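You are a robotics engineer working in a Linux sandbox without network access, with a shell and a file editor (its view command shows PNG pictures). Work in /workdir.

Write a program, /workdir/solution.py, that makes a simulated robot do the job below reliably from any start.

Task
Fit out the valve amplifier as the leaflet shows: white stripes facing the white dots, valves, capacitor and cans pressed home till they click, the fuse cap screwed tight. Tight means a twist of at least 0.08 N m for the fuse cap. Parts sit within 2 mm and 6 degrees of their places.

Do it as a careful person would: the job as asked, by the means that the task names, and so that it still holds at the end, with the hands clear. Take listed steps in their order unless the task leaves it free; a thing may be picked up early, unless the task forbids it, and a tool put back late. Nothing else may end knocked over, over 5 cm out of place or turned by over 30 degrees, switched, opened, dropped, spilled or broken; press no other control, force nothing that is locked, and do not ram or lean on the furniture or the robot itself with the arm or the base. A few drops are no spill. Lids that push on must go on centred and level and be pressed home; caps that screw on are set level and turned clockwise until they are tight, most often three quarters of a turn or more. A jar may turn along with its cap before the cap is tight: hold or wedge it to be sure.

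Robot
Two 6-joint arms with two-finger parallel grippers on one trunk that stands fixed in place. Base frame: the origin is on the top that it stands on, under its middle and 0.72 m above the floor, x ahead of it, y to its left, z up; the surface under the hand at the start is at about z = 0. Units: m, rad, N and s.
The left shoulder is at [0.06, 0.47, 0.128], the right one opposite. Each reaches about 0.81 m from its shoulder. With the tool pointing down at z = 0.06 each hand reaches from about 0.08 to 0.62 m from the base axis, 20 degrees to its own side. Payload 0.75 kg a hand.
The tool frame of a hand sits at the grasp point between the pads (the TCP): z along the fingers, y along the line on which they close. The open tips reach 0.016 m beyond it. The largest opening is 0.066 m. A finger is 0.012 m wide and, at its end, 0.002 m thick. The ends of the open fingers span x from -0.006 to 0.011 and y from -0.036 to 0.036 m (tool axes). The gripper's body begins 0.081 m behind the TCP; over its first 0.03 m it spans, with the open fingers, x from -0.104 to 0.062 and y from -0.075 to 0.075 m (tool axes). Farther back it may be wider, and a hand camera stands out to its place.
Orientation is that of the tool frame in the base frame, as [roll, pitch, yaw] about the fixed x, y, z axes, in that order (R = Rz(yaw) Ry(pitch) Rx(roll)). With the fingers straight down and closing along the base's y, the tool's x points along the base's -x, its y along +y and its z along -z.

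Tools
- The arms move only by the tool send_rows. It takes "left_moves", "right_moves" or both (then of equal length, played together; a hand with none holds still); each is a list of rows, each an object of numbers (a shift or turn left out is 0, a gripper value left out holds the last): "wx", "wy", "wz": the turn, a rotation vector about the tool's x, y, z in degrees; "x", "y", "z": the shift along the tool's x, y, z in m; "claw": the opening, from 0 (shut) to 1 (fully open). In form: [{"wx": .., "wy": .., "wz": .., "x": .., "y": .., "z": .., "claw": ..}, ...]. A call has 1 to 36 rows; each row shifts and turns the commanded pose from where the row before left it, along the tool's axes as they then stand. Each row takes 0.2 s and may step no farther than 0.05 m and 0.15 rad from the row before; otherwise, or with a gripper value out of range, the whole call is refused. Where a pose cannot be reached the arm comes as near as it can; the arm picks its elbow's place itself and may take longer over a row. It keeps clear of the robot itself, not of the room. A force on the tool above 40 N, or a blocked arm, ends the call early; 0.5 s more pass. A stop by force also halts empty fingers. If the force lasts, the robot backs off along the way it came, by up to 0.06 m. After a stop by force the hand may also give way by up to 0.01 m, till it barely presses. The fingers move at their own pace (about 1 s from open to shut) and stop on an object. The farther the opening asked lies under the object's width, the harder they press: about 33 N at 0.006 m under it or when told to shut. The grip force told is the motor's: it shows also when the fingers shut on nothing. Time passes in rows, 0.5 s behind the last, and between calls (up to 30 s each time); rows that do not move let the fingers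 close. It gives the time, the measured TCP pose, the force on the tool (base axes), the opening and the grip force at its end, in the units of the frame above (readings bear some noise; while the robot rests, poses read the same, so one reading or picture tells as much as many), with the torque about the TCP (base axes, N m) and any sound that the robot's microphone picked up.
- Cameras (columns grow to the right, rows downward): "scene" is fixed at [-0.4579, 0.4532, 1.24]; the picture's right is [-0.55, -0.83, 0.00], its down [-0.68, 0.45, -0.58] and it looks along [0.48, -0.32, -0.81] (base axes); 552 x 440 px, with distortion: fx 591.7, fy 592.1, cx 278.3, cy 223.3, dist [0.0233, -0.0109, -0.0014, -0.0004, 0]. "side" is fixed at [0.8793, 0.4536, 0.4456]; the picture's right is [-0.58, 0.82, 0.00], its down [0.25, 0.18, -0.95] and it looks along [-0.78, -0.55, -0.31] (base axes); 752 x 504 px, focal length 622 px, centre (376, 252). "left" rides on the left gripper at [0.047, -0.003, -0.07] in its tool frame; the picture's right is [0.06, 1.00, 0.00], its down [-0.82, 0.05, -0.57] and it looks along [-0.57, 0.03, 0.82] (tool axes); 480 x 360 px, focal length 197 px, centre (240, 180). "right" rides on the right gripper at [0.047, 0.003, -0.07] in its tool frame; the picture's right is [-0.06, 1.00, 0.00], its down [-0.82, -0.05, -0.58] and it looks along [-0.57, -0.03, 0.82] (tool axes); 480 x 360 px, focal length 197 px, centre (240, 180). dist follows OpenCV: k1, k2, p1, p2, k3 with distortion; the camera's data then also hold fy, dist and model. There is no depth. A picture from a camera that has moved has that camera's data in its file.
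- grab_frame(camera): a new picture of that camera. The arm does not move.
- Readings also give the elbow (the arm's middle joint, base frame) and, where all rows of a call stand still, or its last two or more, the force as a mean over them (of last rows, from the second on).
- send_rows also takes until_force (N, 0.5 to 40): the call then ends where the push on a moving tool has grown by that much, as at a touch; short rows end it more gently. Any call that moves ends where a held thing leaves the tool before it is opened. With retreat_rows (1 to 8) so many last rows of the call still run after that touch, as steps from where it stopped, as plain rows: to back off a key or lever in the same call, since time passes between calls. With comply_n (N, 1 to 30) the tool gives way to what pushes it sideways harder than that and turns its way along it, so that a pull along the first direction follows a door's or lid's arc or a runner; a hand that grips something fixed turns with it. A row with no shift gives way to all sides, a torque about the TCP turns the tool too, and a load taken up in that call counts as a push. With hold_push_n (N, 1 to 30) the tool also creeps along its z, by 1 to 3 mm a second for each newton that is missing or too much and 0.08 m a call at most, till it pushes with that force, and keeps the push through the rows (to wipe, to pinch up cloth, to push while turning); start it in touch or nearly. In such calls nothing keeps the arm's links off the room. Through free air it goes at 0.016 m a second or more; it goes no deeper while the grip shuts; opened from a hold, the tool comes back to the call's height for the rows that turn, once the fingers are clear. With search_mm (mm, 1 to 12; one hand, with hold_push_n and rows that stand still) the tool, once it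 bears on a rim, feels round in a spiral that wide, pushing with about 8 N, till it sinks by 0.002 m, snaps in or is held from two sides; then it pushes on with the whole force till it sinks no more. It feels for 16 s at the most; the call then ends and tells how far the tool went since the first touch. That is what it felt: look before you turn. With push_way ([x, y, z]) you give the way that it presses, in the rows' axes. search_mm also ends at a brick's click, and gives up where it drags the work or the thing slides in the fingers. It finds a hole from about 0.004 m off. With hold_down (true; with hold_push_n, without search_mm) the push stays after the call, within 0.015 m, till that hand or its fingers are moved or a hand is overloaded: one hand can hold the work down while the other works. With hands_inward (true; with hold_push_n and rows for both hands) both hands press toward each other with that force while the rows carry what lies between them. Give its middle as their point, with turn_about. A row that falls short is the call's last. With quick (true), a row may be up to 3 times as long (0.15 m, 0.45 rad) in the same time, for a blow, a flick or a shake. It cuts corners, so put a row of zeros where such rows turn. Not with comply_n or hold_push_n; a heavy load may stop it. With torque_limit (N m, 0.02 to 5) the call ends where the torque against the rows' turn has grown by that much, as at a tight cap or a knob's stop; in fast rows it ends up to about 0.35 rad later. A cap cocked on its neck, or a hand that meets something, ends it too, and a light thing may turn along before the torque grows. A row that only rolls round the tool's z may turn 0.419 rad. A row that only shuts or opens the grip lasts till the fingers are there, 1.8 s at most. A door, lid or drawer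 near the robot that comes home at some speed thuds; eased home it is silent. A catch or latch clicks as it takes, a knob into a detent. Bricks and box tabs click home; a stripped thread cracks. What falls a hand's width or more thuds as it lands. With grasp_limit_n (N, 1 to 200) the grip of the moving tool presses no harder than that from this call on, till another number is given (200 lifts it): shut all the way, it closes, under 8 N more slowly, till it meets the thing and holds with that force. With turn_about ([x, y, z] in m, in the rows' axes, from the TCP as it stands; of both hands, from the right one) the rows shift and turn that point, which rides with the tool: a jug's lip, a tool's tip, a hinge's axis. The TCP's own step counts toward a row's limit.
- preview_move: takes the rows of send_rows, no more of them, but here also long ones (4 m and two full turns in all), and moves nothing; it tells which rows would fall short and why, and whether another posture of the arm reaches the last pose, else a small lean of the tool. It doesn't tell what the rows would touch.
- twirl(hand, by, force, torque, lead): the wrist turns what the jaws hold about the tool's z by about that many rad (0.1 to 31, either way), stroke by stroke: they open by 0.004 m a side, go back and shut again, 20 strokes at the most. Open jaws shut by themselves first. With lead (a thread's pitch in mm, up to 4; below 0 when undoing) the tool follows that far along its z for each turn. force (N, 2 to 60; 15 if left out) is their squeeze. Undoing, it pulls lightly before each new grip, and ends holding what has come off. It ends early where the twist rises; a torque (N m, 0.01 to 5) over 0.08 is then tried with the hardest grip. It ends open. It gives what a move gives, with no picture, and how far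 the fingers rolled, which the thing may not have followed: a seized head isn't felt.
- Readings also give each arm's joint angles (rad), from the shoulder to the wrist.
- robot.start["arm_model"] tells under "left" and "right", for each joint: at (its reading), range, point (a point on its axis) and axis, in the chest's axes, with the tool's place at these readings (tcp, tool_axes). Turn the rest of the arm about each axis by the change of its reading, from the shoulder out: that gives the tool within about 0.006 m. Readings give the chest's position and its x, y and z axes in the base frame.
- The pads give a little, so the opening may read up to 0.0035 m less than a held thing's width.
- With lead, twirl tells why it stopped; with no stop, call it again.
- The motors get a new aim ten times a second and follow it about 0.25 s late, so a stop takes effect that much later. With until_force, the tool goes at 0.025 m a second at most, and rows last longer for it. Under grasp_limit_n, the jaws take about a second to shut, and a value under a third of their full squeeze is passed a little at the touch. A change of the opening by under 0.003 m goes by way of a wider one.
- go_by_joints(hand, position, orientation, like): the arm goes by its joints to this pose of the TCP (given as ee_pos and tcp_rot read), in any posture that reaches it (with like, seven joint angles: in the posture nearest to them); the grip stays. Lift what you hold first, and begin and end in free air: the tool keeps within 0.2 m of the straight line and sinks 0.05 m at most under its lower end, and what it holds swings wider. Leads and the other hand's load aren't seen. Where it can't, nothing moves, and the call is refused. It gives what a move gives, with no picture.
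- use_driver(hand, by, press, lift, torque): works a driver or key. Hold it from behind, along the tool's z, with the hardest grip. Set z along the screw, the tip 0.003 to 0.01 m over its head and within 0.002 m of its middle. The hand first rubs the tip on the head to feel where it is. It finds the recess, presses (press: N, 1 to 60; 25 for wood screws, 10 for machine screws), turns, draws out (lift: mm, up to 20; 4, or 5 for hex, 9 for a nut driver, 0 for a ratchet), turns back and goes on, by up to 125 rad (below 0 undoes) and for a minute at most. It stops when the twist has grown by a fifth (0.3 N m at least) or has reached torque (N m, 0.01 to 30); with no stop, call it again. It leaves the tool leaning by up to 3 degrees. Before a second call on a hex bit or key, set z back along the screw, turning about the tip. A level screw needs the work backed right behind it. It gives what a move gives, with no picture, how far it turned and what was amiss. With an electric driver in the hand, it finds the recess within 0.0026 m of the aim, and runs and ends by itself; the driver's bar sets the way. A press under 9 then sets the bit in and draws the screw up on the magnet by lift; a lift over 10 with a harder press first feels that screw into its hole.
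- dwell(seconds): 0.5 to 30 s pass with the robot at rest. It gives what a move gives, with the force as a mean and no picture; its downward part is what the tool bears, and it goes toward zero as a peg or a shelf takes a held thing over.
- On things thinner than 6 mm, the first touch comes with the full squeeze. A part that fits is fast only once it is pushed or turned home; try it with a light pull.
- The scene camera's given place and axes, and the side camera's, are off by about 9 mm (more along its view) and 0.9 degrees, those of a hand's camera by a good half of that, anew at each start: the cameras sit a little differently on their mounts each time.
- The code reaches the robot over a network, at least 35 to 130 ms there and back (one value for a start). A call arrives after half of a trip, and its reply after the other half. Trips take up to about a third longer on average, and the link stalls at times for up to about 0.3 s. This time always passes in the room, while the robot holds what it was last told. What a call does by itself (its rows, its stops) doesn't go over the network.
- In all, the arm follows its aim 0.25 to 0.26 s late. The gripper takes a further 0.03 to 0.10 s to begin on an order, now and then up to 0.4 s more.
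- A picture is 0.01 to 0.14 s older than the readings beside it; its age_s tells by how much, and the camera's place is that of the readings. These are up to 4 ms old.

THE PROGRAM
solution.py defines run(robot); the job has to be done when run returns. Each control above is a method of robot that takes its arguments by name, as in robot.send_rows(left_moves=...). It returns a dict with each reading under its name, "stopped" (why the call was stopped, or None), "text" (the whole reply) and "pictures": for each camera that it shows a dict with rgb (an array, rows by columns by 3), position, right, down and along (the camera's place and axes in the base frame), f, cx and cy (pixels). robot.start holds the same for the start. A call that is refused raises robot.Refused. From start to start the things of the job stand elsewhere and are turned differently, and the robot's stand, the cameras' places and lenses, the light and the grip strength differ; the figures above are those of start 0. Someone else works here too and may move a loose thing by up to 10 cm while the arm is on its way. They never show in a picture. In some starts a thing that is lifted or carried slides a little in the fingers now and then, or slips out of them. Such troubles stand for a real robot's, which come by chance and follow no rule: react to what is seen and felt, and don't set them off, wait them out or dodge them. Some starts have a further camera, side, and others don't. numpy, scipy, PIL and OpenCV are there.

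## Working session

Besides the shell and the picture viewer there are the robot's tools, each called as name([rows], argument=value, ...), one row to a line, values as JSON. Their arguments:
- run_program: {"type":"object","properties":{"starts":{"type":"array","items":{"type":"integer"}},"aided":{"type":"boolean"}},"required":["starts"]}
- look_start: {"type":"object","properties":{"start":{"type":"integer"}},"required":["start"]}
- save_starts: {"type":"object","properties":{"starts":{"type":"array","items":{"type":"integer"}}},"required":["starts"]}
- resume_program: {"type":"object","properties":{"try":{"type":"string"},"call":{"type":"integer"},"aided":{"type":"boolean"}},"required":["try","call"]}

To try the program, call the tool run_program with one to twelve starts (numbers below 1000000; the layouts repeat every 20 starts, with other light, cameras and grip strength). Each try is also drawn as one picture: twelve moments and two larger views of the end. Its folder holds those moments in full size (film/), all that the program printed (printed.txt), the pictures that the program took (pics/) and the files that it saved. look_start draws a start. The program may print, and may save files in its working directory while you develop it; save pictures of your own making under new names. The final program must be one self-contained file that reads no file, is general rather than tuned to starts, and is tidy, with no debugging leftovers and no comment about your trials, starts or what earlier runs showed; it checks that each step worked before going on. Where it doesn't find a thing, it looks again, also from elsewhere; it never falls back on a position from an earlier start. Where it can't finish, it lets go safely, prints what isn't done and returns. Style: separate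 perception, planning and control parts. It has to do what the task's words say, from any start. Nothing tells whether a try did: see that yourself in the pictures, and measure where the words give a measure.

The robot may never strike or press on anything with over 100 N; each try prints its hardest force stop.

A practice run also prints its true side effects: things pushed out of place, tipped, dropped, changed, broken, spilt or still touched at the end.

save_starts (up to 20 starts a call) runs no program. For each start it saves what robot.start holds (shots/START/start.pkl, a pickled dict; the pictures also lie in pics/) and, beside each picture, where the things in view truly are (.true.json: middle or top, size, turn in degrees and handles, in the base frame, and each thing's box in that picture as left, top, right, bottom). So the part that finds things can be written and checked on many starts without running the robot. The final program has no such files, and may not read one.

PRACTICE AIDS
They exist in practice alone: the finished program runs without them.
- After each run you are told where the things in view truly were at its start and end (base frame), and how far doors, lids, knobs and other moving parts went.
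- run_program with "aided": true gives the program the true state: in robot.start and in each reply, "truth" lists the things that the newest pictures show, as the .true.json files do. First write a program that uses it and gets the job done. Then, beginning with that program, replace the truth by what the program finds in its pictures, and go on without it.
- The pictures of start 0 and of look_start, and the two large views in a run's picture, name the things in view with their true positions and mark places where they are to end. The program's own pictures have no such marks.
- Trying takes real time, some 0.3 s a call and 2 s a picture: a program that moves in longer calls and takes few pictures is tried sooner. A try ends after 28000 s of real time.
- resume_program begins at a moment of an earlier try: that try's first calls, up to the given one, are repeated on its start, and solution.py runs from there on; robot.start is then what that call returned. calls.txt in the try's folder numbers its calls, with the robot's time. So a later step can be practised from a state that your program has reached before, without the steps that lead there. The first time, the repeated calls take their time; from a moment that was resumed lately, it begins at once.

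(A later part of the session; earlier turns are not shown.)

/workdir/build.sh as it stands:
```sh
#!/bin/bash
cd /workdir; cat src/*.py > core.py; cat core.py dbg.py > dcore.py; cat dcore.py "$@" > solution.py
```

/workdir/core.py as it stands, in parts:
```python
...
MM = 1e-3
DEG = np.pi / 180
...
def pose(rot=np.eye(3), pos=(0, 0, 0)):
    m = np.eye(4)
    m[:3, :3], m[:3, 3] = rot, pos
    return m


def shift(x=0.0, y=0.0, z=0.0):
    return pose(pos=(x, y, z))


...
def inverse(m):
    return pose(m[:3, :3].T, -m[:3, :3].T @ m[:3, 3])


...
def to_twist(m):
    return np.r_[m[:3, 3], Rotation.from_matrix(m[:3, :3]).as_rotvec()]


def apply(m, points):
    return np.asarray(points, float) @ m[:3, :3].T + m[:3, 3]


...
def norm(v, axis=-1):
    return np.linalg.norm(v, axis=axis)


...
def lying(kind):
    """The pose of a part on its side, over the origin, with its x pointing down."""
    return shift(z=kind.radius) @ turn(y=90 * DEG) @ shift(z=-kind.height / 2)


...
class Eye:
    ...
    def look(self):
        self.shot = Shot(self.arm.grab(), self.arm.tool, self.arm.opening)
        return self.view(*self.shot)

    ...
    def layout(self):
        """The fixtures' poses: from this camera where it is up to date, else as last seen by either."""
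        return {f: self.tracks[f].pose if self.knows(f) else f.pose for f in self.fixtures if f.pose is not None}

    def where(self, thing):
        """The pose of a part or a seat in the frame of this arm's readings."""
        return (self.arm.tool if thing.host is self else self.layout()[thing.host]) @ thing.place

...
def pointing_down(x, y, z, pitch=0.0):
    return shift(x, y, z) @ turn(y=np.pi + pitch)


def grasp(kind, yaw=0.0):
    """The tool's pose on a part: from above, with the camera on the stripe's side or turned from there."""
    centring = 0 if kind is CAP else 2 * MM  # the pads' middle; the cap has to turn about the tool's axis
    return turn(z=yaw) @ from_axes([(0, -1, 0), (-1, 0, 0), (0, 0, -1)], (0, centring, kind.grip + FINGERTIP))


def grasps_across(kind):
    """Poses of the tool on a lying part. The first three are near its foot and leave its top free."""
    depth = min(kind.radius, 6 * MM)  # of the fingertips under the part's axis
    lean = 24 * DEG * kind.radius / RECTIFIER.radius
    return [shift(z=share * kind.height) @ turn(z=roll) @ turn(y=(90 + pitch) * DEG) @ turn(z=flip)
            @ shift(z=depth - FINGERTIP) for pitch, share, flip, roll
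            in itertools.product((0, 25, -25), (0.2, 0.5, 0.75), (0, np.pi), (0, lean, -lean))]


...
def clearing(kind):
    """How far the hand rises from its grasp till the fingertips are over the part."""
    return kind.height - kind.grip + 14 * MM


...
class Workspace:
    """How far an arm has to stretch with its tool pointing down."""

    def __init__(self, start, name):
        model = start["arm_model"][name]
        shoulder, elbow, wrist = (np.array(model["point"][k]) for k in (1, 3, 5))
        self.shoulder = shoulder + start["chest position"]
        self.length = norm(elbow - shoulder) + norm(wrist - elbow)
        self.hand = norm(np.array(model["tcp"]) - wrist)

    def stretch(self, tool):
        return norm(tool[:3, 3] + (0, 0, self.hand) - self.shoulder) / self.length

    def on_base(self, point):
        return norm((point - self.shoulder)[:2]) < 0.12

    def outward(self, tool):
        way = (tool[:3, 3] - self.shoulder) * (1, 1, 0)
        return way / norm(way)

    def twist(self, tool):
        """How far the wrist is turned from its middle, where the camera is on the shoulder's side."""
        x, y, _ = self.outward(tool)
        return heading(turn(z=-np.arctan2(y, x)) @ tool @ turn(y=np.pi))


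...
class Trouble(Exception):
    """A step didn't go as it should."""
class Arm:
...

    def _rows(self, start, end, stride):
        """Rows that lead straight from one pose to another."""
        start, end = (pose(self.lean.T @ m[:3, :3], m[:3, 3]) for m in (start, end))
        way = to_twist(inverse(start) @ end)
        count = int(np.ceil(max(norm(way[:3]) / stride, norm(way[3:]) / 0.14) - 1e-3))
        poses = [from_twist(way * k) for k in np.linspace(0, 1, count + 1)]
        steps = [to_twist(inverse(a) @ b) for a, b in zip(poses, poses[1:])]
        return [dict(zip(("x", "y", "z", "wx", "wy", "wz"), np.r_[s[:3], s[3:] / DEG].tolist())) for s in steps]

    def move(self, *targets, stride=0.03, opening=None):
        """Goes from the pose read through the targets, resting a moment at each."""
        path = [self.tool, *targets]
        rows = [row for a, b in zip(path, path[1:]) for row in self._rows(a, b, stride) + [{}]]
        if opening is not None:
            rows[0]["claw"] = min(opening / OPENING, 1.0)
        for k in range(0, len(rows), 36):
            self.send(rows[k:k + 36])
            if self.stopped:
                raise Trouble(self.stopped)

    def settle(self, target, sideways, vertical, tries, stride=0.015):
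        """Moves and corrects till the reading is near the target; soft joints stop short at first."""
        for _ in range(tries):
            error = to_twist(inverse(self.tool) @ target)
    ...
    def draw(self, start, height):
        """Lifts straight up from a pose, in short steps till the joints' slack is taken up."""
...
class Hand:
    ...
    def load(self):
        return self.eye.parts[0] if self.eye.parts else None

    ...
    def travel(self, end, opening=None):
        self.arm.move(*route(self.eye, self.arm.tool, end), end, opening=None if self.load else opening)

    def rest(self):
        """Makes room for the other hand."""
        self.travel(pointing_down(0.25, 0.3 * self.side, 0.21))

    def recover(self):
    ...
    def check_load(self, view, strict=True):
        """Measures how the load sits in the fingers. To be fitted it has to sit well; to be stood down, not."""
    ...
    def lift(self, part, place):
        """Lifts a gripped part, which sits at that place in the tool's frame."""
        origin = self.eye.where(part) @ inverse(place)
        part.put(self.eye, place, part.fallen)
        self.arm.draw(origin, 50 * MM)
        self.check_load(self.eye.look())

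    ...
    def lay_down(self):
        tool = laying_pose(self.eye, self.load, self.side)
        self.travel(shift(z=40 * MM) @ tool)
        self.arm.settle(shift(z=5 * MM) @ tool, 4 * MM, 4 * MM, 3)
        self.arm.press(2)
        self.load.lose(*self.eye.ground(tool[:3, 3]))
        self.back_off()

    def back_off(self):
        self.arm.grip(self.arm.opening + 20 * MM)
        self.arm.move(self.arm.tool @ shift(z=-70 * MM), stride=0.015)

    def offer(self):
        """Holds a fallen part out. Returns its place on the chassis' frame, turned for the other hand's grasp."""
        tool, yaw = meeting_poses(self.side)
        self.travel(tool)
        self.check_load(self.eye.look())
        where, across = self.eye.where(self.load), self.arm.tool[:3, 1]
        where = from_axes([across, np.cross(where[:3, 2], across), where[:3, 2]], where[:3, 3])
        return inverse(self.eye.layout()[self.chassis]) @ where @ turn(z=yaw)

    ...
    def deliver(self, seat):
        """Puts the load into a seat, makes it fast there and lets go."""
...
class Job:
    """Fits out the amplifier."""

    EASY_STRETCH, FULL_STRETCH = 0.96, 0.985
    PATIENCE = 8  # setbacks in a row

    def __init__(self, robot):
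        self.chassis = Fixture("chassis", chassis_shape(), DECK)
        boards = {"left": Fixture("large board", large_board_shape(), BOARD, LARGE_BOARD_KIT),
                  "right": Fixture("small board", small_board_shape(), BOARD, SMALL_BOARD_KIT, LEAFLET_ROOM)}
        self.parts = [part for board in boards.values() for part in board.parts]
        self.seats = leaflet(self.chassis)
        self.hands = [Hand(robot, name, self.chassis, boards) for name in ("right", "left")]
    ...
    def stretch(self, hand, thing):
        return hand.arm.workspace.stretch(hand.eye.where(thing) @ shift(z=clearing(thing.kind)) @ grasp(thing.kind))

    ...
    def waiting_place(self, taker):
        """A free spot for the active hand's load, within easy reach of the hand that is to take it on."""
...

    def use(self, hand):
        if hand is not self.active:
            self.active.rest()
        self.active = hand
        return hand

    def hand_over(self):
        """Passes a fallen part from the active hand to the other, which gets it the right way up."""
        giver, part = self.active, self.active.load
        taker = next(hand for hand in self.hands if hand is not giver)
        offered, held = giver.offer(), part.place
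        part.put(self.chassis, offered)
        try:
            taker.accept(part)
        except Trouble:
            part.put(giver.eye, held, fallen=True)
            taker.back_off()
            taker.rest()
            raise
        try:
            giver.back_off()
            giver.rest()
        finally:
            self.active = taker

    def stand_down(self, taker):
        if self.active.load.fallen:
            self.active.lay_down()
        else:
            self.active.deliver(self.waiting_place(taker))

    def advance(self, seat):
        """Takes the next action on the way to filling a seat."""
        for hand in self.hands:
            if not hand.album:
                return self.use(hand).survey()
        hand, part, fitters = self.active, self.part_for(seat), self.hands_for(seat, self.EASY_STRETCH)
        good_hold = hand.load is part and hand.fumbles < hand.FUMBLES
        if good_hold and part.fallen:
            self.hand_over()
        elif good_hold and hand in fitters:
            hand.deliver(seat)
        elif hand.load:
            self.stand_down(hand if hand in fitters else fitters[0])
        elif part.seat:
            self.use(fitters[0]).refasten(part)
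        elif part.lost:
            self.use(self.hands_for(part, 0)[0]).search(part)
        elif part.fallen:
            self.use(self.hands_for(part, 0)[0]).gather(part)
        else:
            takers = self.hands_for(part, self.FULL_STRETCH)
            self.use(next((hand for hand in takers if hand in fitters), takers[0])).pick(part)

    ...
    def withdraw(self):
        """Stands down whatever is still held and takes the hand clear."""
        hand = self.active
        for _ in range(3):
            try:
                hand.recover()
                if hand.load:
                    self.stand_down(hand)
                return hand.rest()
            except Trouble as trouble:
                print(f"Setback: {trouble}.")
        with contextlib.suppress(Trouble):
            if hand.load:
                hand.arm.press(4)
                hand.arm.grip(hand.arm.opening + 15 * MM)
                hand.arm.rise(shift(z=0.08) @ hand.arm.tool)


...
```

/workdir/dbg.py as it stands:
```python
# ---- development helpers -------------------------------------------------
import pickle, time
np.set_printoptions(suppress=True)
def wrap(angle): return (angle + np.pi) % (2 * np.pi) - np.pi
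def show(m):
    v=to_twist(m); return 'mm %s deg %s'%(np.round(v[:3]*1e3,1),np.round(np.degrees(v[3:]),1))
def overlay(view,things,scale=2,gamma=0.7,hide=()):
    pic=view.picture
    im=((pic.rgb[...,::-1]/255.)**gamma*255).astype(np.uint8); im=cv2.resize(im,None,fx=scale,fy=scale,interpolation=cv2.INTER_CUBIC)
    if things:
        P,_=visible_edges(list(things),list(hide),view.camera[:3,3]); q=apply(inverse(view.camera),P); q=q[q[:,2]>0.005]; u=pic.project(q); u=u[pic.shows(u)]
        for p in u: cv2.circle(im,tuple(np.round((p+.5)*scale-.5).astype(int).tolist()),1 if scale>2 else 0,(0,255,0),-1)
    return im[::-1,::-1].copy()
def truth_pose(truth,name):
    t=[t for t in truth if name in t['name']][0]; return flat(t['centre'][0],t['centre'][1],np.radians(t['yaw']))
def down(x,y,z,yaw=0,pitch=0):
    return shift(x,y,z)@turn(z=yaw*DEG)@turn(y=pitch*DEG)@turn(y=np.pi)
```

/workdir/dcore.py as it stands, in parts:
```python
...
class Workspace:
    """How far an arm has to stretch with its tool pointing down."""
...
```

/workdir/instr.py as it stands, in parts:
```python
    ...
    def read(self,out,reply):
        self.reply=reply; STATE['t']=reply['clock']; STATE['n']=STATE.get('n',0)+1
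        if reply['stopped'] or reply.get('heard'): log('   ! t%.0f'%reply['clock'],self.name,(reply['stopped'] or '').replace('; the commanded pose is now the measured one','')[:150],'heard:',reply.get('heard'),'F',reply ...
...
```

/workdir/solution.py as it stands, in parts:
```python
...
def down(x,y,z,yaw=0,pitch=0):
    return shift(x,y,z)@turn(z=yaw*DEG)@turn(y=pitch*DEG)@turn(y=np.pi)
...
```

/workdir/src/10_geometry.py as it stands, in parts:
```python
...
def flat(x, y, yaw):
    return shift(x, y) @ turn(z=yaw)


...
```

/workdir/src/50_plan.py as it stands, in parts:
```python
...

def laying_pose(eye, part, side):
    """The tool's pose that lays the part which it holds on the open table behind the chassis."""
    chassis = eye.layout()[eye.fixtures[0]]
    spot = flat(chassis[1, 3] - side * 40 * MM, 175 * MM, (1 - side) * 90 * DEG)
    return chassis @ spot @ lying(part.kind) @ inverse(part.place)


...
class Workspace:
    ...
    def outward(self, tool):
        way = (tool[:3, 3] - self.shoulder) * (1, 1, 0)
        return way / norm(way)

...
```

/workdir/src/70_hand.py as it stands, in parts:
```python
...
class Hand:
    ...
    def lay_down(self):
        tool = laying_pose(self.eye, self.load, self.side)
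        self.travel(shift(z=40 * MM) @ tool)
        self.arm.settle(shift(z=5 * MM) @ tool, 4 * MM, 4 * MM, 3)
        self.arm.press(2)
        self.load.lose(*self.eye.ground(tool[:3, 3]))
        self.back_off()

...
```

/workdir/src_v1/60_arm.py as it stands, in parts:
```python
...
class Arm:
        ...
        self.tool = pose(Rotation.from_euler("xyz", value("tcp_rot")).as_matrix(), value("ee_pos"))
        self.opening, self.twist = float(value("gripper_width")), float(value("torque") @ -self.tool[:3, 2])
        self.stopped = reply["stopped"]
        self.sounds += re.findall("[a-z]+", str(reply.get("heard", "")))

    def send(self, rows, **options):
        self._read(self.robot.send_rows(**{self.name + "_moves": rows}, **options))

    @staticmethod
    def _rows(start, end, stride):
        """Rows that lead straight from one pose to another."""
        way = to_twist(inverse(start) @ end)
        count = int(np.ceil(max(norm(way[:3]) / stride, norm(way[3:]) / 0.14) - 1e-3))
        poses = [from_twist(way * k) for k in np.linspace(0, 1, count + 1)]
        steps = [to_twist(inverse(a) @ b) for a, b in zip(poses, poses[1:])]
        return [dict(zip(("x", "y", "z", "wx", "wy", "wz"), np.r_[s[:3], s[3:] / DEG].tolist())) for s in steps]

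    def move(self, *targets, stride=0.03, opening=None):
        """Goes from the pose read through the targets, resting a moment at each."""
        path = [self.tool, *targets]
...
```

```bash
cd /workdir && cp -r src src_v5c && python3 - <<'EOF'
import re
def sub(f,a,b,n=1):
    s=open(f).read(); assert s.count(a)==n,(f,a,s.count(a)); open(f,'w').write(s.replace(a,b))
P='src/50_plan.py'; A='src/60_arm.py'; H='src/70_hand.py'; J='src/80_job.py'
sub(P,'''    def stretch(self, tool):
        return norm(tool[:3, 3] + (0, 0, self.hand) - self.shoulder) / self.length
''','''    def stretch(self, point):
        """The share of its length that the arm needs to hold its tool straight down at a point."""
        return norm(point + (0, 0, self.hand) - self.shoulder) / self.length

    def drawn_in(self, tool):
        """A pose, moved toward the shoulder if it would straighten the arm."""
        wrist = apply(tool, (0, 0, -self.hand)) - self.shoulder
        reach = np.sqrt(max((self.FULL * self.length) ** 2 - wrist[2] ** 2, 0))
        return shift(*wrist[:2] * min(reach / norm(wrist[:2]) - 1, 0)) @ tool
''')
sub(P,'''    """How far an arm has to stretch with its tool pointing down."""
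''','''    """What an arm can reach."""

    EASY, FULL = 0.96, 0.985  # shares of its length
''')
sub(A,'''    def _rows(self, start, end, stride):
        """Rows that lead straight from one pose to another."""
        start, end = (pose(self.lean.T @ m[:3, :3], m[:3, 3]) for m in (start, end))
''','''    @staticmethod
    def _rows(start, end, stride):
        """Rows that lead straight from one pose to another."""
''')
sub(A,'''        path = [self.tool, *targets]
''','''        told = lambda where: pose(self.lean.T @ where[:3, :3], where[:3, 3])
        path = [told(self.tool)] + [self.workspace.drawn_in(told(target)) for target in targets]
''')
sub(A,'''                raise Trouble(self.stopped)
''','''                raise Trouble(self.stopped)
        error = to_twist(inverse(told(self.tool)) @ path[-1])
        if norm(error[:3]) > 35 * MM or norm(error[3:]) > 15 * DEG:
            raise Trouble(f"the {self.name} arm doesn't get where it is sent")
''')
sub(J,'''    EASY_STRETCH, FULL_STRETCH = 0.96, 0.985
''','')
sub(J,'''hand.arm.workspace.stretch(hand.eye.where(thing) @ shift(z=clearing(thing.kind)) @ grasp(thing.kind))''',
 '''hand.arm.workspace.stretch(hand.eye.where(thing)[:3, 3] + (0, 0, thing.kind.height + 30 * MM))''')
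sub(J,'self.EASY_STRETCH','Workspace.EASY'); sub(J,'self.FULL_STRETCH','Workspace.FULL')
sub(J,'''    def use(self, hand):
        if hand is not self.active:
            self.active.rest()
        self.active = hand
''','''    def other(self, hand):
        return self.hands[hand is self.hands[0]]

    def use(self, hand):
        """Gives a hand the turn, with the other one out of its way."""
        self.other(hand).rest()
        self.active = hand
''')
sub(J,'''        giver, part = self.active, self.active.load
        taker = next(hand for hand in self.hands if hand is not giver)
        offered, held = giver.offer(), part.place
''','''        giver, taker, part = self.active, self.other(self.active), self.active.load
        offered, held = self.use(giver).offer(), part.place
''')
sub(J,'''            taker.back_off()
            taker.rest()
            raise
        try:
            giver.back_off()
            giver.rest()
        finally:
            self.active = taker
''','''            taker.back_off()
            raise
        self.active = taker
        giver.back_off()
''')
sub(J,'''        if self.active.load.fallen:
            self.active.lay_down()
        else:
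            self.active.deliver(self.waiting_place(taker))
''','''        hand = self.use(self.active)
        if hand.load.fallen:
            hand.lay_down()
        else:
            hand.deliver(self.waiting_place(taker))
''')
sub(J,'''            hand.deliver(seat)
''','''            self.use(hand).deliver(seat)
''')
sub(J,'''                return hand.rest()
''','''                return self.use(hand).rest()
''')
sub(H,'''        self.travel(pointing_down(0.25, 0.3 * self.side, 0.21))
''','''        home = pointing_down(0.25, 0.3 * self.side, 0.21)
        if norm((home - self.arm.tool)[:3, 3]) > 40 * MM:
            self.travel(home)
''')
sub(P,'''    depth = min(kind.radius, 6 * MM)''','''    depth = min(0.6 * kind.radius, 9 * MM)''')
sub(P,'(0.2, 0.5, 0.75)','(0.27, 0.5, 0.75)')
sub(H,'''        self.arm.draw(origin, 50 * MM)
        self.check_load(self.eye.look())''','''        self.arm.draw(origin, 50 * MM)
        self.check_load(self.eye.look(), strict=not part.fallen)''')
sub(H,'''        self.travel(tool)
        self.check_load(self.eye.look())''','''        self.travel(tool)
        self.check_load(self.eye.look(), strict=False)''')
EOF
cat instr.py | head -120; cat tail.py; grep -n "stretch" *.py | grep -v "core.py\|solution.py" | head -20; ls shots | head -30
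```

```text
LOG=[]; STATE={'t':0,'things':[]}; OUT=[]
def log(*a): OUT.append(' '.join(str(x) for x in a))
def note_truth(truth):
    known=STATE['things']
    for name in set(t['name'] for t in truth):
        new=[t for t in truth if t['name']==name]; old=[t for t in known if t['name']==name]
        if STATE.get('first',True): known+=new; continue
        pairs=sorted([(np.linalg.norm(np.array(a['centre'])-b['centre']),i,j) for i,a in enumerate(new) for j,b in enumerate(old)])
        ui,uj=set(),set()
        for d,i,j in pairs:
            if i in ui or j in uj: continue
            ui.add(i); uj.add(j); a,b=new[i],old[j]
            if d>0.0025 or abs(a['tilt']-b['tilt'])>1 or abs(wrap((a['yaw']-b['yaw'])*DEG))>2.5*DEG:
                log('        T',name,a['centre'],'yaw',a['yaw'],'tilt',a['tilt'],'(%.0f mm)'%(d*1e3)); b.update(a)
        known+=[a for i,a in enumerate(new) if i not in ui]
    STATE['first']=False
def instrument(robot):
    if robot.start.get('truth'): note_truth(robot.start['truth'])
    def wrap_(cls,name,after):
        f=getattr(cls,name)
        def g(self,*a,**k):
            out=f(self,*a,**k); after(self,out,*a,**k); return out
        setattr(cls,name,g)
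    def before(cls,name,fn):
        if not hasattr(cls,name): return
        f=getattr(cls,name)
        def g(self,*a,**k):
            fn(self,*a,**k); return f(self,*a,**k)
        setattr(cls,name,g)
    def read(self,out,reply):
        self.reply=reply; STATE['t']=reply['clock']; STATE['n']=STATE.get('n',0)+1
        if reply['stopped'] or reply.get('heard'): log('   ! t%.0f'%reply['clock'],self.name,(reply['stopped'] or '').replace('; the commanded pose is now the measured one','')[:150],'heard:',reply.get('heard'),'F',reply[self.name+'_wrist_force'],'Tz',reply[self.name+'_torque'][2],'w %.1f'%(self.opening*1e3),'p',reply[self.name+'_ee_pos'])
    wrap_(Arm,'_read',read)
    grab=robot.grab_frame
    def grab2(camera):
        r=grab(camera=camera)
        if r.get('truth'): note_truth(r['truth'])
        STATE['truth']=r.get('truth'); return r
    robot.grab_frame=grab2
    def grabbed(self,out): STATE['d']=out; STATE['k']=len(LOG); LOG.append(dict(h=self.name,d=dict(out,rgb=cv2.imencode('.png',out['rgb'])[1]),r={k:v for k,v in self.reply.items() if k not in('pictures','text')},mount=[h.eye.mount for h in STATE['hands'] if h.arm is self][0],tool=self.tool,tag=STATE.get('tag'),kind=None,truth=STATE['truth']))
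    wrap_(Arm,'grab',grabbed)
    wrap_(Eye,'calibrate',lambda s,o,*a: log('calib %.2f'%o,show(inverse(s.given_mount)@s.mount)))
    def ff(s,f,F,v,g,c):
        log('  [%d] t%.0f %s %.2f/%d %s'%(STATE['k'],STATE['t'],F.name,f.support,f.count,show(inverse(g)@f.pose)))
        if f.support>LOG[-1].get('support',0): LOG[-1].update(track=f.pose,F=F.name,parts=[(p.kind.name,p.place) for p in F.parts],support=f.support)
    wrap_(Eye,'_fit_fixture',ff)
    def fp(s,f,p,v,g,c):
        log('      %s %s %.2f/%d %s'%(p.kind.name,'held' if p.host is s else 'stands',f.support,f.count,show(inverse(g)@f.pose))); LOG[-1].update(fallen=p.fallen,kind=p.kind.name,part=f.pose,held=p.host is s,psupport=f.support)
    wrap_(Eye,'_fit_part',fp)
    hr=globals()['roomiest']
    def hr2(eye,part,G):
        o=hr(eye,part,G); r=headroom(eye,eye.where(part)@G[o],part)
        if o or r<0: log('      GRASP',o,'room %.0f'%(r*1e3))
        return o
    globals()['roomiest']=hr2
    lc=globals()['lifted_clear']
    def lc2(eye,tool,part):
        o=lc(eye,tool,part)
        if o[2,3]>tool[2,3]: log('      RAISED %.0f'%((o-tool)[2,3]*1e3))
        return o
    globals()['lifted_clear']=lc2
    fs=globals()['find_stripe']
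    def fs2(*a):
        o=fs(*a); log('      stripe %.1f (%.2f)'%(o[0]/DEG,o[1])); return o
    globals()['find_stripe']=fs2
    def sp(s,o,p,v,ext):
        log('  [%d] spot %s ext %.0f'%(STATE['k'],p.kind.name,ext*1e3))
        for g in o[:4]: log('        sighting ev %.0f sup %.2f'%(g.evidence,g.support),np.round(g.middle,3),g.host.name,'fallen' if g.fallen else 'upright',np.round((s.layout()[g.host]@g.place)[:3,2],2))
        LOG[-1].update(spot=p.kind.name,extent=ext,last=s.where(p),layout={f.name:w for f,w in s.layout().items()},host=p.host.name,standing=[(q.kind.name,q.host.name,q.place) for q in STATE['job'].parts if not q.lost and isinstance(q.host,Fixture)])
        if o: LOG[-1].update(kind=p.kind.name,part=s.layout()[o[0].host]@o[0].place,fallen=o[0].fallen)
    wrap_(Eye,'spot',sp)
    for n in ('pick','carry','insert','screw','let_go','search','refasten','recover','gather','lay_down','offer','accept','back_off'):
        before(Hand,n,lambda s,p=None,*a,n=n,**k: (STATE.update(tag=n),log('== t%.0f'%STATE['t'],s.arm.name,n,getattr(p,'label',None) or p and p.kind.name),STATE.update(seat=p) if n=='carry' else 0))
    def sk(tag):
        def f(s,*a):
            for hand in STATE['hands']:
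                if s in (hand.arm,hand) and hand.load and STATE.get('seat'): log('      foot',tag,'t%.0f'%STATE['t'],show(hand.offset(STATE['seat'])))
        return f
    before(Arm,'seek',sk('>seek')); wrap_(Arm,'seek',sk('seek>')); before(Arm,'press',sk('>press')); wrap_(Arm,'press',sk('press>'))
    wrap_(Hand,'insert',sk('end'))
    before(Arm,'feed',lambda s,*a: (STATE.update(feed=1),sk('>feed')(s))); wrap_(Arm,'feed',lambda s,o,*a: (STATE.update(feed=0),sk('feed>')(s)))
    def stepped(s,o,*a,**k):
        if STATE.get('feed'):
            hand=[h for h in STATE['hands'] if h.arm is s][0]
            if hand.load and STATE.get('seat'): log('         step',np.round(to_twist(hand.offset(STATE['seat']))[:3]*1e3,1),'F',s.reply[s.name+'_wrist_force'])
    wrap_(Arm,'move',stepped)
    wrap_(Eye,'_track',lambda s,o,F,v,f: LOG[-1].update(track=F.pose,tool=v.tool))
    wrap_(Job,'__init__',lambda s,o,*a: STATE.update(hands=s.hands,job=s))
    init=Trouble.__init__
    def ti(self,*a): init(self,*a); log('TROUBLE t%.0f'%STATE['t'],a[0])
    Trouble.__init__=ti
def dump(robot):
    pickle.dump((robot.start,LOG),open('log.pkl','wb')); open('log.txt','w').write('\n'.join(OUT)+'\n')
plain_run=run
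def run(robot):
    instrument(robot)
    try: plain_run(robot)
    finally:
        robot.grab_frame(camera='scene'); dump(robot)
r2.py:12:        row+=' | %.2f %.2f'%(Workspace(st,'left').stretch(T),Workspace(st,'right').stretch(T))
0
1
10
11
12
13
14
15
16
17
18
19
2
3
4
5
6
7
8
9
```

View /workdir/start0/pics/000_scene.png

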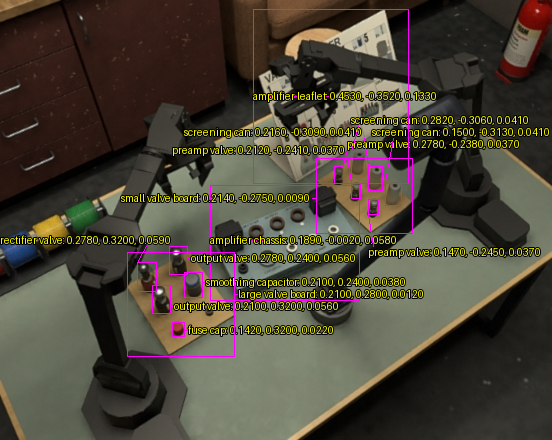

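```bash
cd /workdir && ./build.sh && ls shots/0 shots/0/pics | head -30 && cat > lay.py <<'EOF'
from dcore import *
import json,glob
for s in range(20):
    st=pickle.load(open(f'shots/{s}/start.pkl','rb'))
    T={}
    for f in glob.glob(f'shots/{s}/pics/*.true.json'):
        j=json.load(open(f)); j=j if isinstance(j,list) else j.get('things',j)
        for t in j: T[t['name']]=t
    row=f'{s:2d}'
    for n,b,side in (('left','large valve board',1),('right','small valve board',-1)):
        W=Workspace(st,n); t=T[b]; c=t['centre']; yaw=t['yaw']
        row+='  | sh %s board %s yaw %5.0f'%(np.round(W.shoulder[:2],2),np.round(c[:2],2),yaw)
    row+=' leaf %s %.0f'%(np.round(T['amplifier leaflet']['centre'][:2],2),T['amplifier leaflet']['yaw'])
    print(row)
print(sorted(T)); print(T['amplifier leaflet'])
EOF
python3 lay.py
```

```text
shots/0:
pics
start.pkl

shots/0/pics:
000_left.json
000_left.png
000_left.true.json
000_right.json
000_right.png
000_right.true.json
000_scene.json
000_scene.png
000_scene.true.json
000_side.json
000_side.png
000_side.true.json
 0  | sh [0.06 0.47] board [0.21 0.28] yaw   -90  | sh [ 0.06 -0.47] board [ 0.21 -0.28] yaw   -87 leaf [ 0.45 -0.35] -86
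 1  | sh [0.06 0.47] board [0.26 0.29] yaw   -93  | sh [ 0.06 -0.47] board [ 0.26 -0.28] yaw   -93 leaf [ 0.5  -0.42] -85Traceback (most recent call last):
  File "/workdir/lay.py", line 11, in <module>
    W=Workspace(st,n); t=T[b]; c=t['centre']; yaw=t['yaw']
                         ~^^^
KeyError: 'large valve board'
```

```bash
cd /workdir && sed -i "s/t=T\[b\];/t=T.get(b,dict(centre=[0,0],yaw=0));/; s/T\['amplifier leaflet'\]\['centre'\]/T.get('amplifier leaflet',t)['centre']/; s/T\['amplifier leaflet'\]\['yaw'\]/T.get('amplifier leaflet',t)['yaw']/" lay.py && python3 lay.py
```

```text
 0  | sh [0.06 0.47] board [0.21 0.28] yaw   -90  | sh [ 0.06 -0.47] board [ 0.21 -0.28] yaw   -87 leaf [ 0.45 -0.35] -86
 1  | sh [0.06 0.47] board [0.26 0.29] yaw   -93  | sh [ 0.06 -0.47] board [ 0.26 -0.28] yaw   -93 leaf [ 0.5  -0.42] -85
 2  | sh [0.06 0.47] board [0 0] yaw     0  | sh [ 0.06 -0.47] board [ 0.26 -0.37] yaw   -86 leaf [ 0.51 -0.44] -85
 3  | sh [0.06 0.47] board [0.25 0.29] yaw   -94  | sh [ 0.06 -0.47] board [ 0.26 -0.27] yaw   -90 leaf [ 0.26 -0.27] -90
 4  | sh [0.06 0.47] board [0.32 0.24] yaw   -95  | sh [ 0.06 -0.47] board [ 0.32 -0.32] yaw   -91 leaf [ 0.57 -0.42] -95
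 5  | sh [0.06 0.47] board [0.26 0.18] yaw   -90  | sh [ 0.06 -0.47] board [ 0.27 -0.39] yaw  -100 leaf [ 0.52 -0.45] -87
 6  | sh [0.06 0.47] board [0.25 0.28] yaw   -87  | sh [ 0.06 -0.47] board [ 0.26 -0.27] yaw   -90 leaf [ 0.49 -0.46] -88
 7  | sh [0.06 0.47] board [0.26 0.28] yaw   -92  | sh [ 0.06 -0.47] board [ 0.27 -0.28] yaw   -91 leaf [ 0.53 -0.44] -89
 8  | sh [0.06 0.47] board [0.26 0.29] yaw   -95  | sh [ 0.06 -0.47] board [ 0.26 -0.27] yaw   -90 leaf [ 0.48 -0.45] -89
 9  | sh [0.06 0.47] board [0.26 0.23] yaw   -90  | sh [ 0.06 -0.47] board [ 0.28 -0.33] yaw   -92 leaf [ 0.51 -0.43] -92
10  | sh [0.06 0.47] board [0.26 0.24] yaw  -106  | sh [ 0.06 -0.47] board [ 0.26 -0.32] yaw   -90 leaf [ 0.5  -0.39] -92
11  | sh [0.06 0.47] board [0.26 0.29] yaw   -94  | sh [ 0.06 -0.47] board [ 0.26 -0.29] yaw   -99 leaf [ 0.5  -0.46] -92
12  | sh [0.06 0.47] board [0.27 0.28] yaw   -93  | sh [ 0.06 -0.47] board [ 0.26 -0.29] yaw   -96 leaf [ 0.53 -0.44] -88
13  | sh [0.06 0.47] board [0.24 0.29] yaw   -90  | sh [ 0.06 -0.47] board [ 0.26 -0.28] yaw   -96 leaf [ 0.5  -0.46] -86
14  | sh [0.06 0.47] board [0.25 0.28] yaw   -97  | sh [ 0.06 -0.47] board [ 0.26 -0.27] yaw   -90 leaf [ 0.5  -0.42] -87
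15  | sh [0.06 0.47] board [0.26 0.19] yaw   -90  | sh [ 0.06 -0.47] board [ 0.26 -0.38] yaw  -109 leaf [ 0.53 -0.44] -92
16  | sh [0.06 0.47] board [0.26 0.29] yaw   -87  | sh [ 0.06 -0.47] board [ 0.26 -0.29] yaw  -101 leaf [ 0.5  -0.39] -90
17  | sh [0.06 0.47] board [0.26 0.28] yaw   -90  | sh [ 0.06 -0.47] board [ 0.27 -0.27] yaw   -88 leaf [ 0.5  -0.42] -89
18  | sh [0.06 0.47] board [0.26 0.28] yaw   -90  | sh [ 0.06 -0.47] board [ 0.26 -0.27] yaw   -90 leaf [ 0.51 -0.39] -96
19  | sh [0.06 0.47] board [0.26 0.28] yaw   -91  | sh [ 0.06 -0.47] board [ 0.26 -0.27] yaw   -90 leaf [ 0.5 -0.4] -95
['amplifier chassis', 'amplifier leaflet', 'ceramic fuse', 'fuse cap', 'large valve board', 'output valve', 'preamp valve', 'rectifier valve', 'screening can', 'small valve board', 'smoothing capacitor']
{'name': 'amplifier leaflet', 'centre': [0.503, -0.401, 0.133], 'size': [0.42, 0.193, 0.265], 'yaw': -95.0, 'tilt': 0, 'foot_top_z': [0.0, 0.265], 'box': [8, 197, 52, 218]}
```

```bash
cd /workdir && python3 - <<'EOF'
def sub(f,a,b,n=1):
    s=open(f).read(); assert s.count(a)==n,(f,a,s.count(a)); open(f,'w').write(s.replace(a,b))
P='src/50_plan.py'; A='src/60_arm.py'; H='src/70_hand.py'; J='src/80_job.py'
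sub(P,'''def laying_pose(eye, part, side):
    """The tool's pose that lays the part which it holds on the open table behind the chassis."""
    chassis = eye.layout()[eye.fixtures[0]]
    spot = flat(chassis[1, 3] - side * 40 * MM, 175 * MM, (1 - side) * 90 * DEG)
    return chassis @ spot @ lying(part.kind) @ inverse(part.place)
''','''def laying_place(kind, side):
    """Where a part can lie in the open: beside the board on that side, with its top pointing outward."""
    return flat(-side * (120 * MM + kind.height / 2), 40 * MM, (1 + side) * 90 * DEG) @ lying(kind)
''')
sub(H,'''        tool = laying_pose(self.eye, self.load, self.side)
''','''        tool = self.eye.layout()[self.board] @ laying_place(self.load.kind, self.side) @ inverse(self.load.place)
''')
EOF
ls runs | tail -8; python3 ij.py $(ls runs | grep '^037' | head -1) | head -80
```

```text
036_start3
036_start6
037_start0
037_start13
037_start14
037_start18
037_start5
037_start8
##### 037_start0
INJECT rectifier [0.272 0.301 0.138]
   ! t88 left  heard: thud F [-2.8, 2.1, -1.8] Tz -0.01 w 44.4 p [0.2737, 0.3035, 0.2116]
TROUBLE t91 slipped
== t93 left search rectifier
        T rectifier valve [0.4, 0.298, 0.018] yaw 20.0 tilt 87 (153 mm)
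        T output valve [0.271, 0.194, 0.036] yaw 177.0 tilt 82 (51 mm)
  [13] spot rectifier ext 33
  [14] spot rectifier ext 220
        sighting ev 46 sup 0.64 [0.398 0.296 0.019] large board fallen [ 0.51 -0.86  0.06]
        sighting ev 22 sup 0.72 [0.269 0.179 0.019] large board fallen [-0.15 -0.99  0.04]
        sighting ev 21 sup 0.62 [0.268 0.171 0.021] large board fallen [0.11 0.99 0.01]
        sighting ev 20 sup 0.56 [0.269 0.177 0.049] large board upright [-0. -0.  1.]
  [15] spot rectifier ext 33
        sighting ev 41 sup 0.59 [0.399 0.295 0.02 ] large board fallen [ 0.51 -0.86  0.06]
== t133 left gather rectifier
        T rectifier valve [0.398, 0.302, 0.069] yaw 20.0 tilt 87 (51 mm)
TROUBLE t168 the rectifier doesn't sit in the fingers as it did
== t173 left offer None
        T rectifier valve [0.262, -0.023, 0.236] yaw -66.0 tilt 48 (390 mm)
== t177 right accept rectifier
== t200 right carry waiting rectifier
        T rectifier valve [0.178, -0.028, 0.13] yaw -124.0 tilt 2 (135 mm)
        T rectifier valve [0.175, -0.028, 0.116] yaw -98.0 tilt 1 (14 mm)
        T rectifier valve [0.175, -0.025, 0.105] yaw -99.0 tilt 0 (11 mm)
== t227 left pick rectifier
        T rectifier valve [0.176, -0.027, 0.16] yaw -99.0 tilt 1 (55 mm)
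== t244 left carry rectifier
TROUBLE t272 the output valve isn't where it was
TROUBLE t438 the output valve doesn't sit in the fingers as it did
TROUBLE t444 the output valve doesn't sit in the fingers as it did
TROUBLE t528 the output valve isn't in the fingers
TROUBLE t587 the output valve isn't in the fingers
TROUBLE t647 the output valve isn't in the fingers
TROUBLE t649 stopped in row 2 (left hand): the force on the tool passed its limit at 132 N (the readings are from after the stop) (hand on the other a
TROUBLE t651 stopped in row 4 (left hand): the force on the tool passed its limit at 56 N (the readings are from after the stop) (hand on the other ar
```

```bash
cd /workdir && ./build.sh && sed -n '/INJECT/,$p' runs/037_start14/log.txt | cut -c1-170 | head -90; cat lv.py | head -50
```

```text
INJECT rectifier [0.307 0.241 0.141]
TROUBLE t90 slipped
== t90 left recover None
== t92 left search rectifier
        T rectifier valve [0.234, 0.294, 0.028] yaw 74.0 tilt 87 (118 mm)
  [13] t95 large board 0.76/385 mm [-1.3 -0.2 -0.8] deg [0.2 0.2 0.4]
      rectifier stands 0.42/101 mm [-0.  -1.1 -0. ] deg [0. 0. 0.]
  [13] spot rectifier ext 33
  [14] t104 large board 0.70/672 mm [0.  2.  0.7] deg [ 0.3 -0.1  0.3]
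  [14] spot rectifier ext 220
        sighting ev 49 sup 0.77 [0.237 0.298 0.029] large board fallen [-0.97  0.23  0.07]
        sighting ev 16 sup 0.50 [0.215 0.305 0.026] large board fallen [ 0.95 -0.3  -0.01]
        sighting ev 15 sup 0.49 [0.225 0.322 0.028] large board fallen [ 0.46  0.89 -0.01]
        sighting ev 15 sup 0.51 [0.269 0.288 0.059] large board upright [-0.  0.  1.]
  [15] t136 large board 0.80/658 mm [ 0.2  0.9 -0.2] deg [0.1 0.  0. ]
  [15] spot rectifier ext 33
        sighting ev 34 sup 0.61 [0.237 0.298 0.028] large board fallen [-0.97  0.23  0.05]
        sighting ev 28 sup 0.57 [0.237 0.299 0.028] large board fallen [-0.98  0.2   0.08]
        sighting ev 23 sup 0.60 [0.26  0.296 0.029] large board fallen [0.16 0.99 0.01]
        sighting ev 18 sup 0.55 [0.256 0.268 0.03 ] large board fallen [-0.25 -0.96  0.08]
== t136 left gather rectifier
      GRASP 12 room 37
  [16] t150 large board 0.80/377 mm [0.9 1.2 0.4] deg [-0.  -0.1 -0.3]
      rectifier stands 0.52/141 mm [ 2.4 -1.5 -1.3] deg [-2.3  4.  -0. ]
  [17] t153 large board 0.71/295 mm [ 0.3 -0.2 -0.1] deg [-0.2  0.  -0.3]
      rectifier stands 0.52/145 mm [ 9.8  0.3 -0.9] deg [ 1.  -3.9  0. ]
        T output valve [0.31, 0.238, 0.056] yaw -151.0 tilt 0 (4 mm)
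        T output valve [0.278, 0.38, 0.022] yaw -32.0 tilt 102 (73 mm)
        T large valve board [0.247, 0.286, 0.012] yaw -96.0 tilt 0 (4 mm)
        T ceramic fuse [0.175, 0.253, 0.025] yaw -95.0 tilt 0 (3 mm)
        T fuse cap [0.184, 0.332, 0.022] yaw -96.0 tilt 0 (3 mm)
        T rectifier valve [0.238, 0.292, 0.078] yaw 76.0 tilt 86 (50 mm)
        T smoothing capacitor [0.245, 0.247, 0.038] yaw -100.0 tilt 0 (5 mm)
      rectifier held 0.30/111 mm [1.6 0.2 0.3] deg [-0.  -0.7 -0. ]
      rectifier held 0.35/134 mm [-3.8  0.8  5.3] deg [-0.  -5.9  0.3]
TROUBLE t185 the rectifier doesn't sit in the fingers as it did
== t185 left recover None
== t190 left lay_down None
== t204 left back_off None
== t207 left search rectifier
        T rectifier valve [0.401, 0.042, 0.018] yaw -177.0 tilt 87 (304 mm)
  [19] t208 chassis 0.78/207 mm [-1.5  2.1  0.1] deg [0.1 0.4 0.4]
  [19] spot rectifier ext 220
        sighting ev 39 sup 0.58 [0.403 0.045 0.018] chassis fallen [ 0.1  -0.99  0.08]
        sighting ev 26 sup 0.62 [0.398 0.099 0.016] chassis fallen [-0.08  0.99 -0.07]
        sighting ev 17 sup 0.61 [0.397 0.102 0.019] chassis fallen [ 0.07 -1.    0.07]
        sighting ev 15 sup 0.63 [ 0.331 -0.181  0.016] small board fallen [ 0.95 -0.31  0.01]
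  [20] t235 chassis 0.00/0 mm [0. 0. 0.] deg [-0. -0.  0.]
  [20] spot rectifier ext 33
        sighting ev 37 sup 0.58 [0.403 0.044 0.02 ] chassis fallen [ 0.1  -0.99  0.06]
== t244 right gather rectifier
  [21] t248 chassis 0.79/391 mm [-17.9  10.3  19.8] deg [1.1 4.6 0.9]
      rectifier stands 0.53/98 mm [-2.3 -6.2 -2.5] deg [-3.3 -1.2 -0. ]
  [22] t251 chassis 0.44/303 mm [ 2.7  0.  -2.3] deg [-0.  -0.5  0.3]
      rectifier stands 0.42/127 mm [12.9 -9.4  4. ] deg [-0.2 -2.4  0. ]
TROUBLE t261 the rectifier isn't in the fingers
== t261 right recover None
== t262 right search rectifier
  [23] t263 chassis 0.47/278 mm [ 1.1 -0.8 -1.3] deg [-0.  -0.2  0.2]
  [23] spot rectifier ext 220
        sighting ev 8 sup 0.56 [0.382 0.111 0.034] chassis fallen [ 0.1  -0.99  0.03]
        sighting ev 7 sup 0.55 [0.41  0.1   0.034] chassis fallen [-0.71 -0.7   0.09]
        sighting ev 3 sup 0.45 [ 0.309 -0.083  0.095] chassis fallen [-0.12 -0.96 -0.23]
  [24] t289 chassis 0.49/299 mm [ 1.6 -1.1 -1.4] deg [-0.1 -0.4 -0.1]
  [24] spot rectifier ext 33
        sighting ev 9 sup 0.49 [0.392 0.076 0.031] chassis fallen [ 0.12 -0.99 -0.03]
        sighting ev 7 sup 0.51 [0.381 0.109 0.033] chassis fallen [-0.11  0.99 -0.01]
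        sighting ev 7 sup 0.51 [0.38  0.112 0.031] chassis fallen [ 0.15 -0.99  0.01]
        sighting ev 5 sup 0.48 [0.357 0.091 0.032] chassis fallen [-0.99  0.15 -0.08]
  [25] t295 chassis 0.56/328 mm [ 1.9 -1.4 -1.7] deg [-0.2 -0.5 -0.1]
  [25] spot rectifier ext 33
        sighting ev 9 sup 0.58 [0.385 0.112 0.031] chassis fallen [ 0.12 -0.99  0.03]
        sighting ev 7 sup 0.51 [0.38  0.109 0.028] chassis fallen [-0.13  0.99 -0.  ]
  [26] t300 chassis 0.67/360 mm [ 1.2 -1.5 -1.6] deg [-0.4 -0.5 -0.2]
  [26] spot rectifier ext 33
        sighting ev 11 sup 0.53 [ 0.312 -0.098  0.031] chassis fallen [0.07 1.   0.07]
        sighting ev 7 sup 0.70 [ 0.291 -0.086  0.084] chassis fallen [0.73 0.69 0.04]
  [27] t315 chassis 0.77/851 mm [  7.3  -5.6 -11.2] deg [-0.3 -1.  -0.9]
  [27] spot rectifier ext 220
        sighting ev 16 sup 0.55 [0.387 0.049 0.019] chassis fallen [ 0.12 -0.99 -0.03]
        sighting ev 8 sup 0.59 [0.382 0.064 0.02 ] chassis fallen [ 0.3  -0.95 -0.1 ]
        sighting ev 7 sup 0.66 [0.303 0.245 0.059] large board upright [ 0. -0.  1.]
        sighting ev 6 sup 0.46 [0.397 0.063 0.017] chassis fallen [-0.07 -1.   -0.03]
  [28] t339 chassis 0.69/369 mm [-14.8   8.9  16.6] deg [0.9 1.6 0.1]
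  [28] spot rectifier ext 33
        sighting ev 12 sup 0.49 [0.39  0.063 0.035] chassis fallen [ 0.29 -0.95  0.1 ]
        sighting ev 9 sup 0.47 [0.4   0.084 0.036] chassis fallen [ 0.11  0.99 -0.05]
        sighting ev 6 sup 0.46 [0.408 0.082 0.035] chassis fallen [-0.11 -0.99  0.06]
        sighting ev 4 sup 0.49 [0.391 0.086 0.064] chassis upright [-0. -0.  1.]
  [29] t346 chassis 0.28/350 mm [ 2.3 -1.2  0.2] deg [-0.3 -0.2  0.5]
# view logged pictures with overlays: python3 lv.py RUN k1 k2 ... [-s scale] [-c cols] [--crop l t r b]
import sys,argparse
from dcore import *
ap=argparse.ArgumentParser(); ap.add_argument('run'); ap.add_argument('ks',type=int,nargs='+'); ap.add_argument('-s',type=float,default=1); ap.add_argument('-c',type=int,default=3); ap.add_argument('--crop',type=int,nargs=4); ap.add_argument('-n',action='store_true'); ap.add_argument('-o',default='v/a.png')
def load(run):
    start,LOG=pickle.load(open(f'runs/{run}/log.pkl','rb'))
    for e in LOG:
        if e['d']['rgb'].ndim<3: e['d']['rgb']=cv2.imdecode(e['d']['rgb'],1)
    return start,LOG
KINDS={k.name:k for k in (RECTIFIER,OUTPUT,CAPACITOR,FUSE,CAP,PREAMP,CAN)}
SHAPES={'chassis':chassis_shape(),'large board':large_board_shape(),'small board':small_board_shape()}
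def tool_of(e):
    if 'tool' in e: return e['tool']
    h=e['h']; return pose(Rotation.from_euler('xyz',e['r'][h+'_tcp_rot']).as_matrix(),e['r'][h+'_ee_pos'])
def view_of(e):
    eye=Eye.__new__(Eye); eye.mount=e['mount']; return eye.view(e['d'],tool_of(e),e['r'][e['h']+'_gripper_width'])
if __name__=='__main__':
    a=ap.parse_args(); start,LOG=load(a.run); ims=[]
    for k in a.ks:
        e=LOG[k]; v=view_of(e); things=[]
        if 'track' in e and not a.n: things=[(SHAPES[e['F']],e['track'])]
        if e.get('kind') and not a.n: things.append((KINDS[e['kind']].side_shape if e.get('fallen') else KINDS[e['kind']].shape,e['part']))
        im=overlay(v,things,scale=3)
        if a.crop: l,t,r,b=[3*x for x in a.crop]; im=im[t:b,l:r]
        im=cv2.resize(im,None,fx=a.s/3,fy=a.s/3,interpolation=cv2.INTER_AREA); cv2.putText(im,str(k),(3,14),0,0.5,(0,255,255),1); ims.append(im)
    while len(ims)%a.c and len(ims)>a.c: ims.append(ims[0]*0)
    cv2.imwrite(a.o,np.vstack([np.hstack(ims[i:i+a.c]) for i in range(0,len(ims),a.c)]))
```

```bash
cd /workdir && python3 lv.py 037_start14 15 16 17 18 -c 2 -s 1.4
```

```text
(no output)
```

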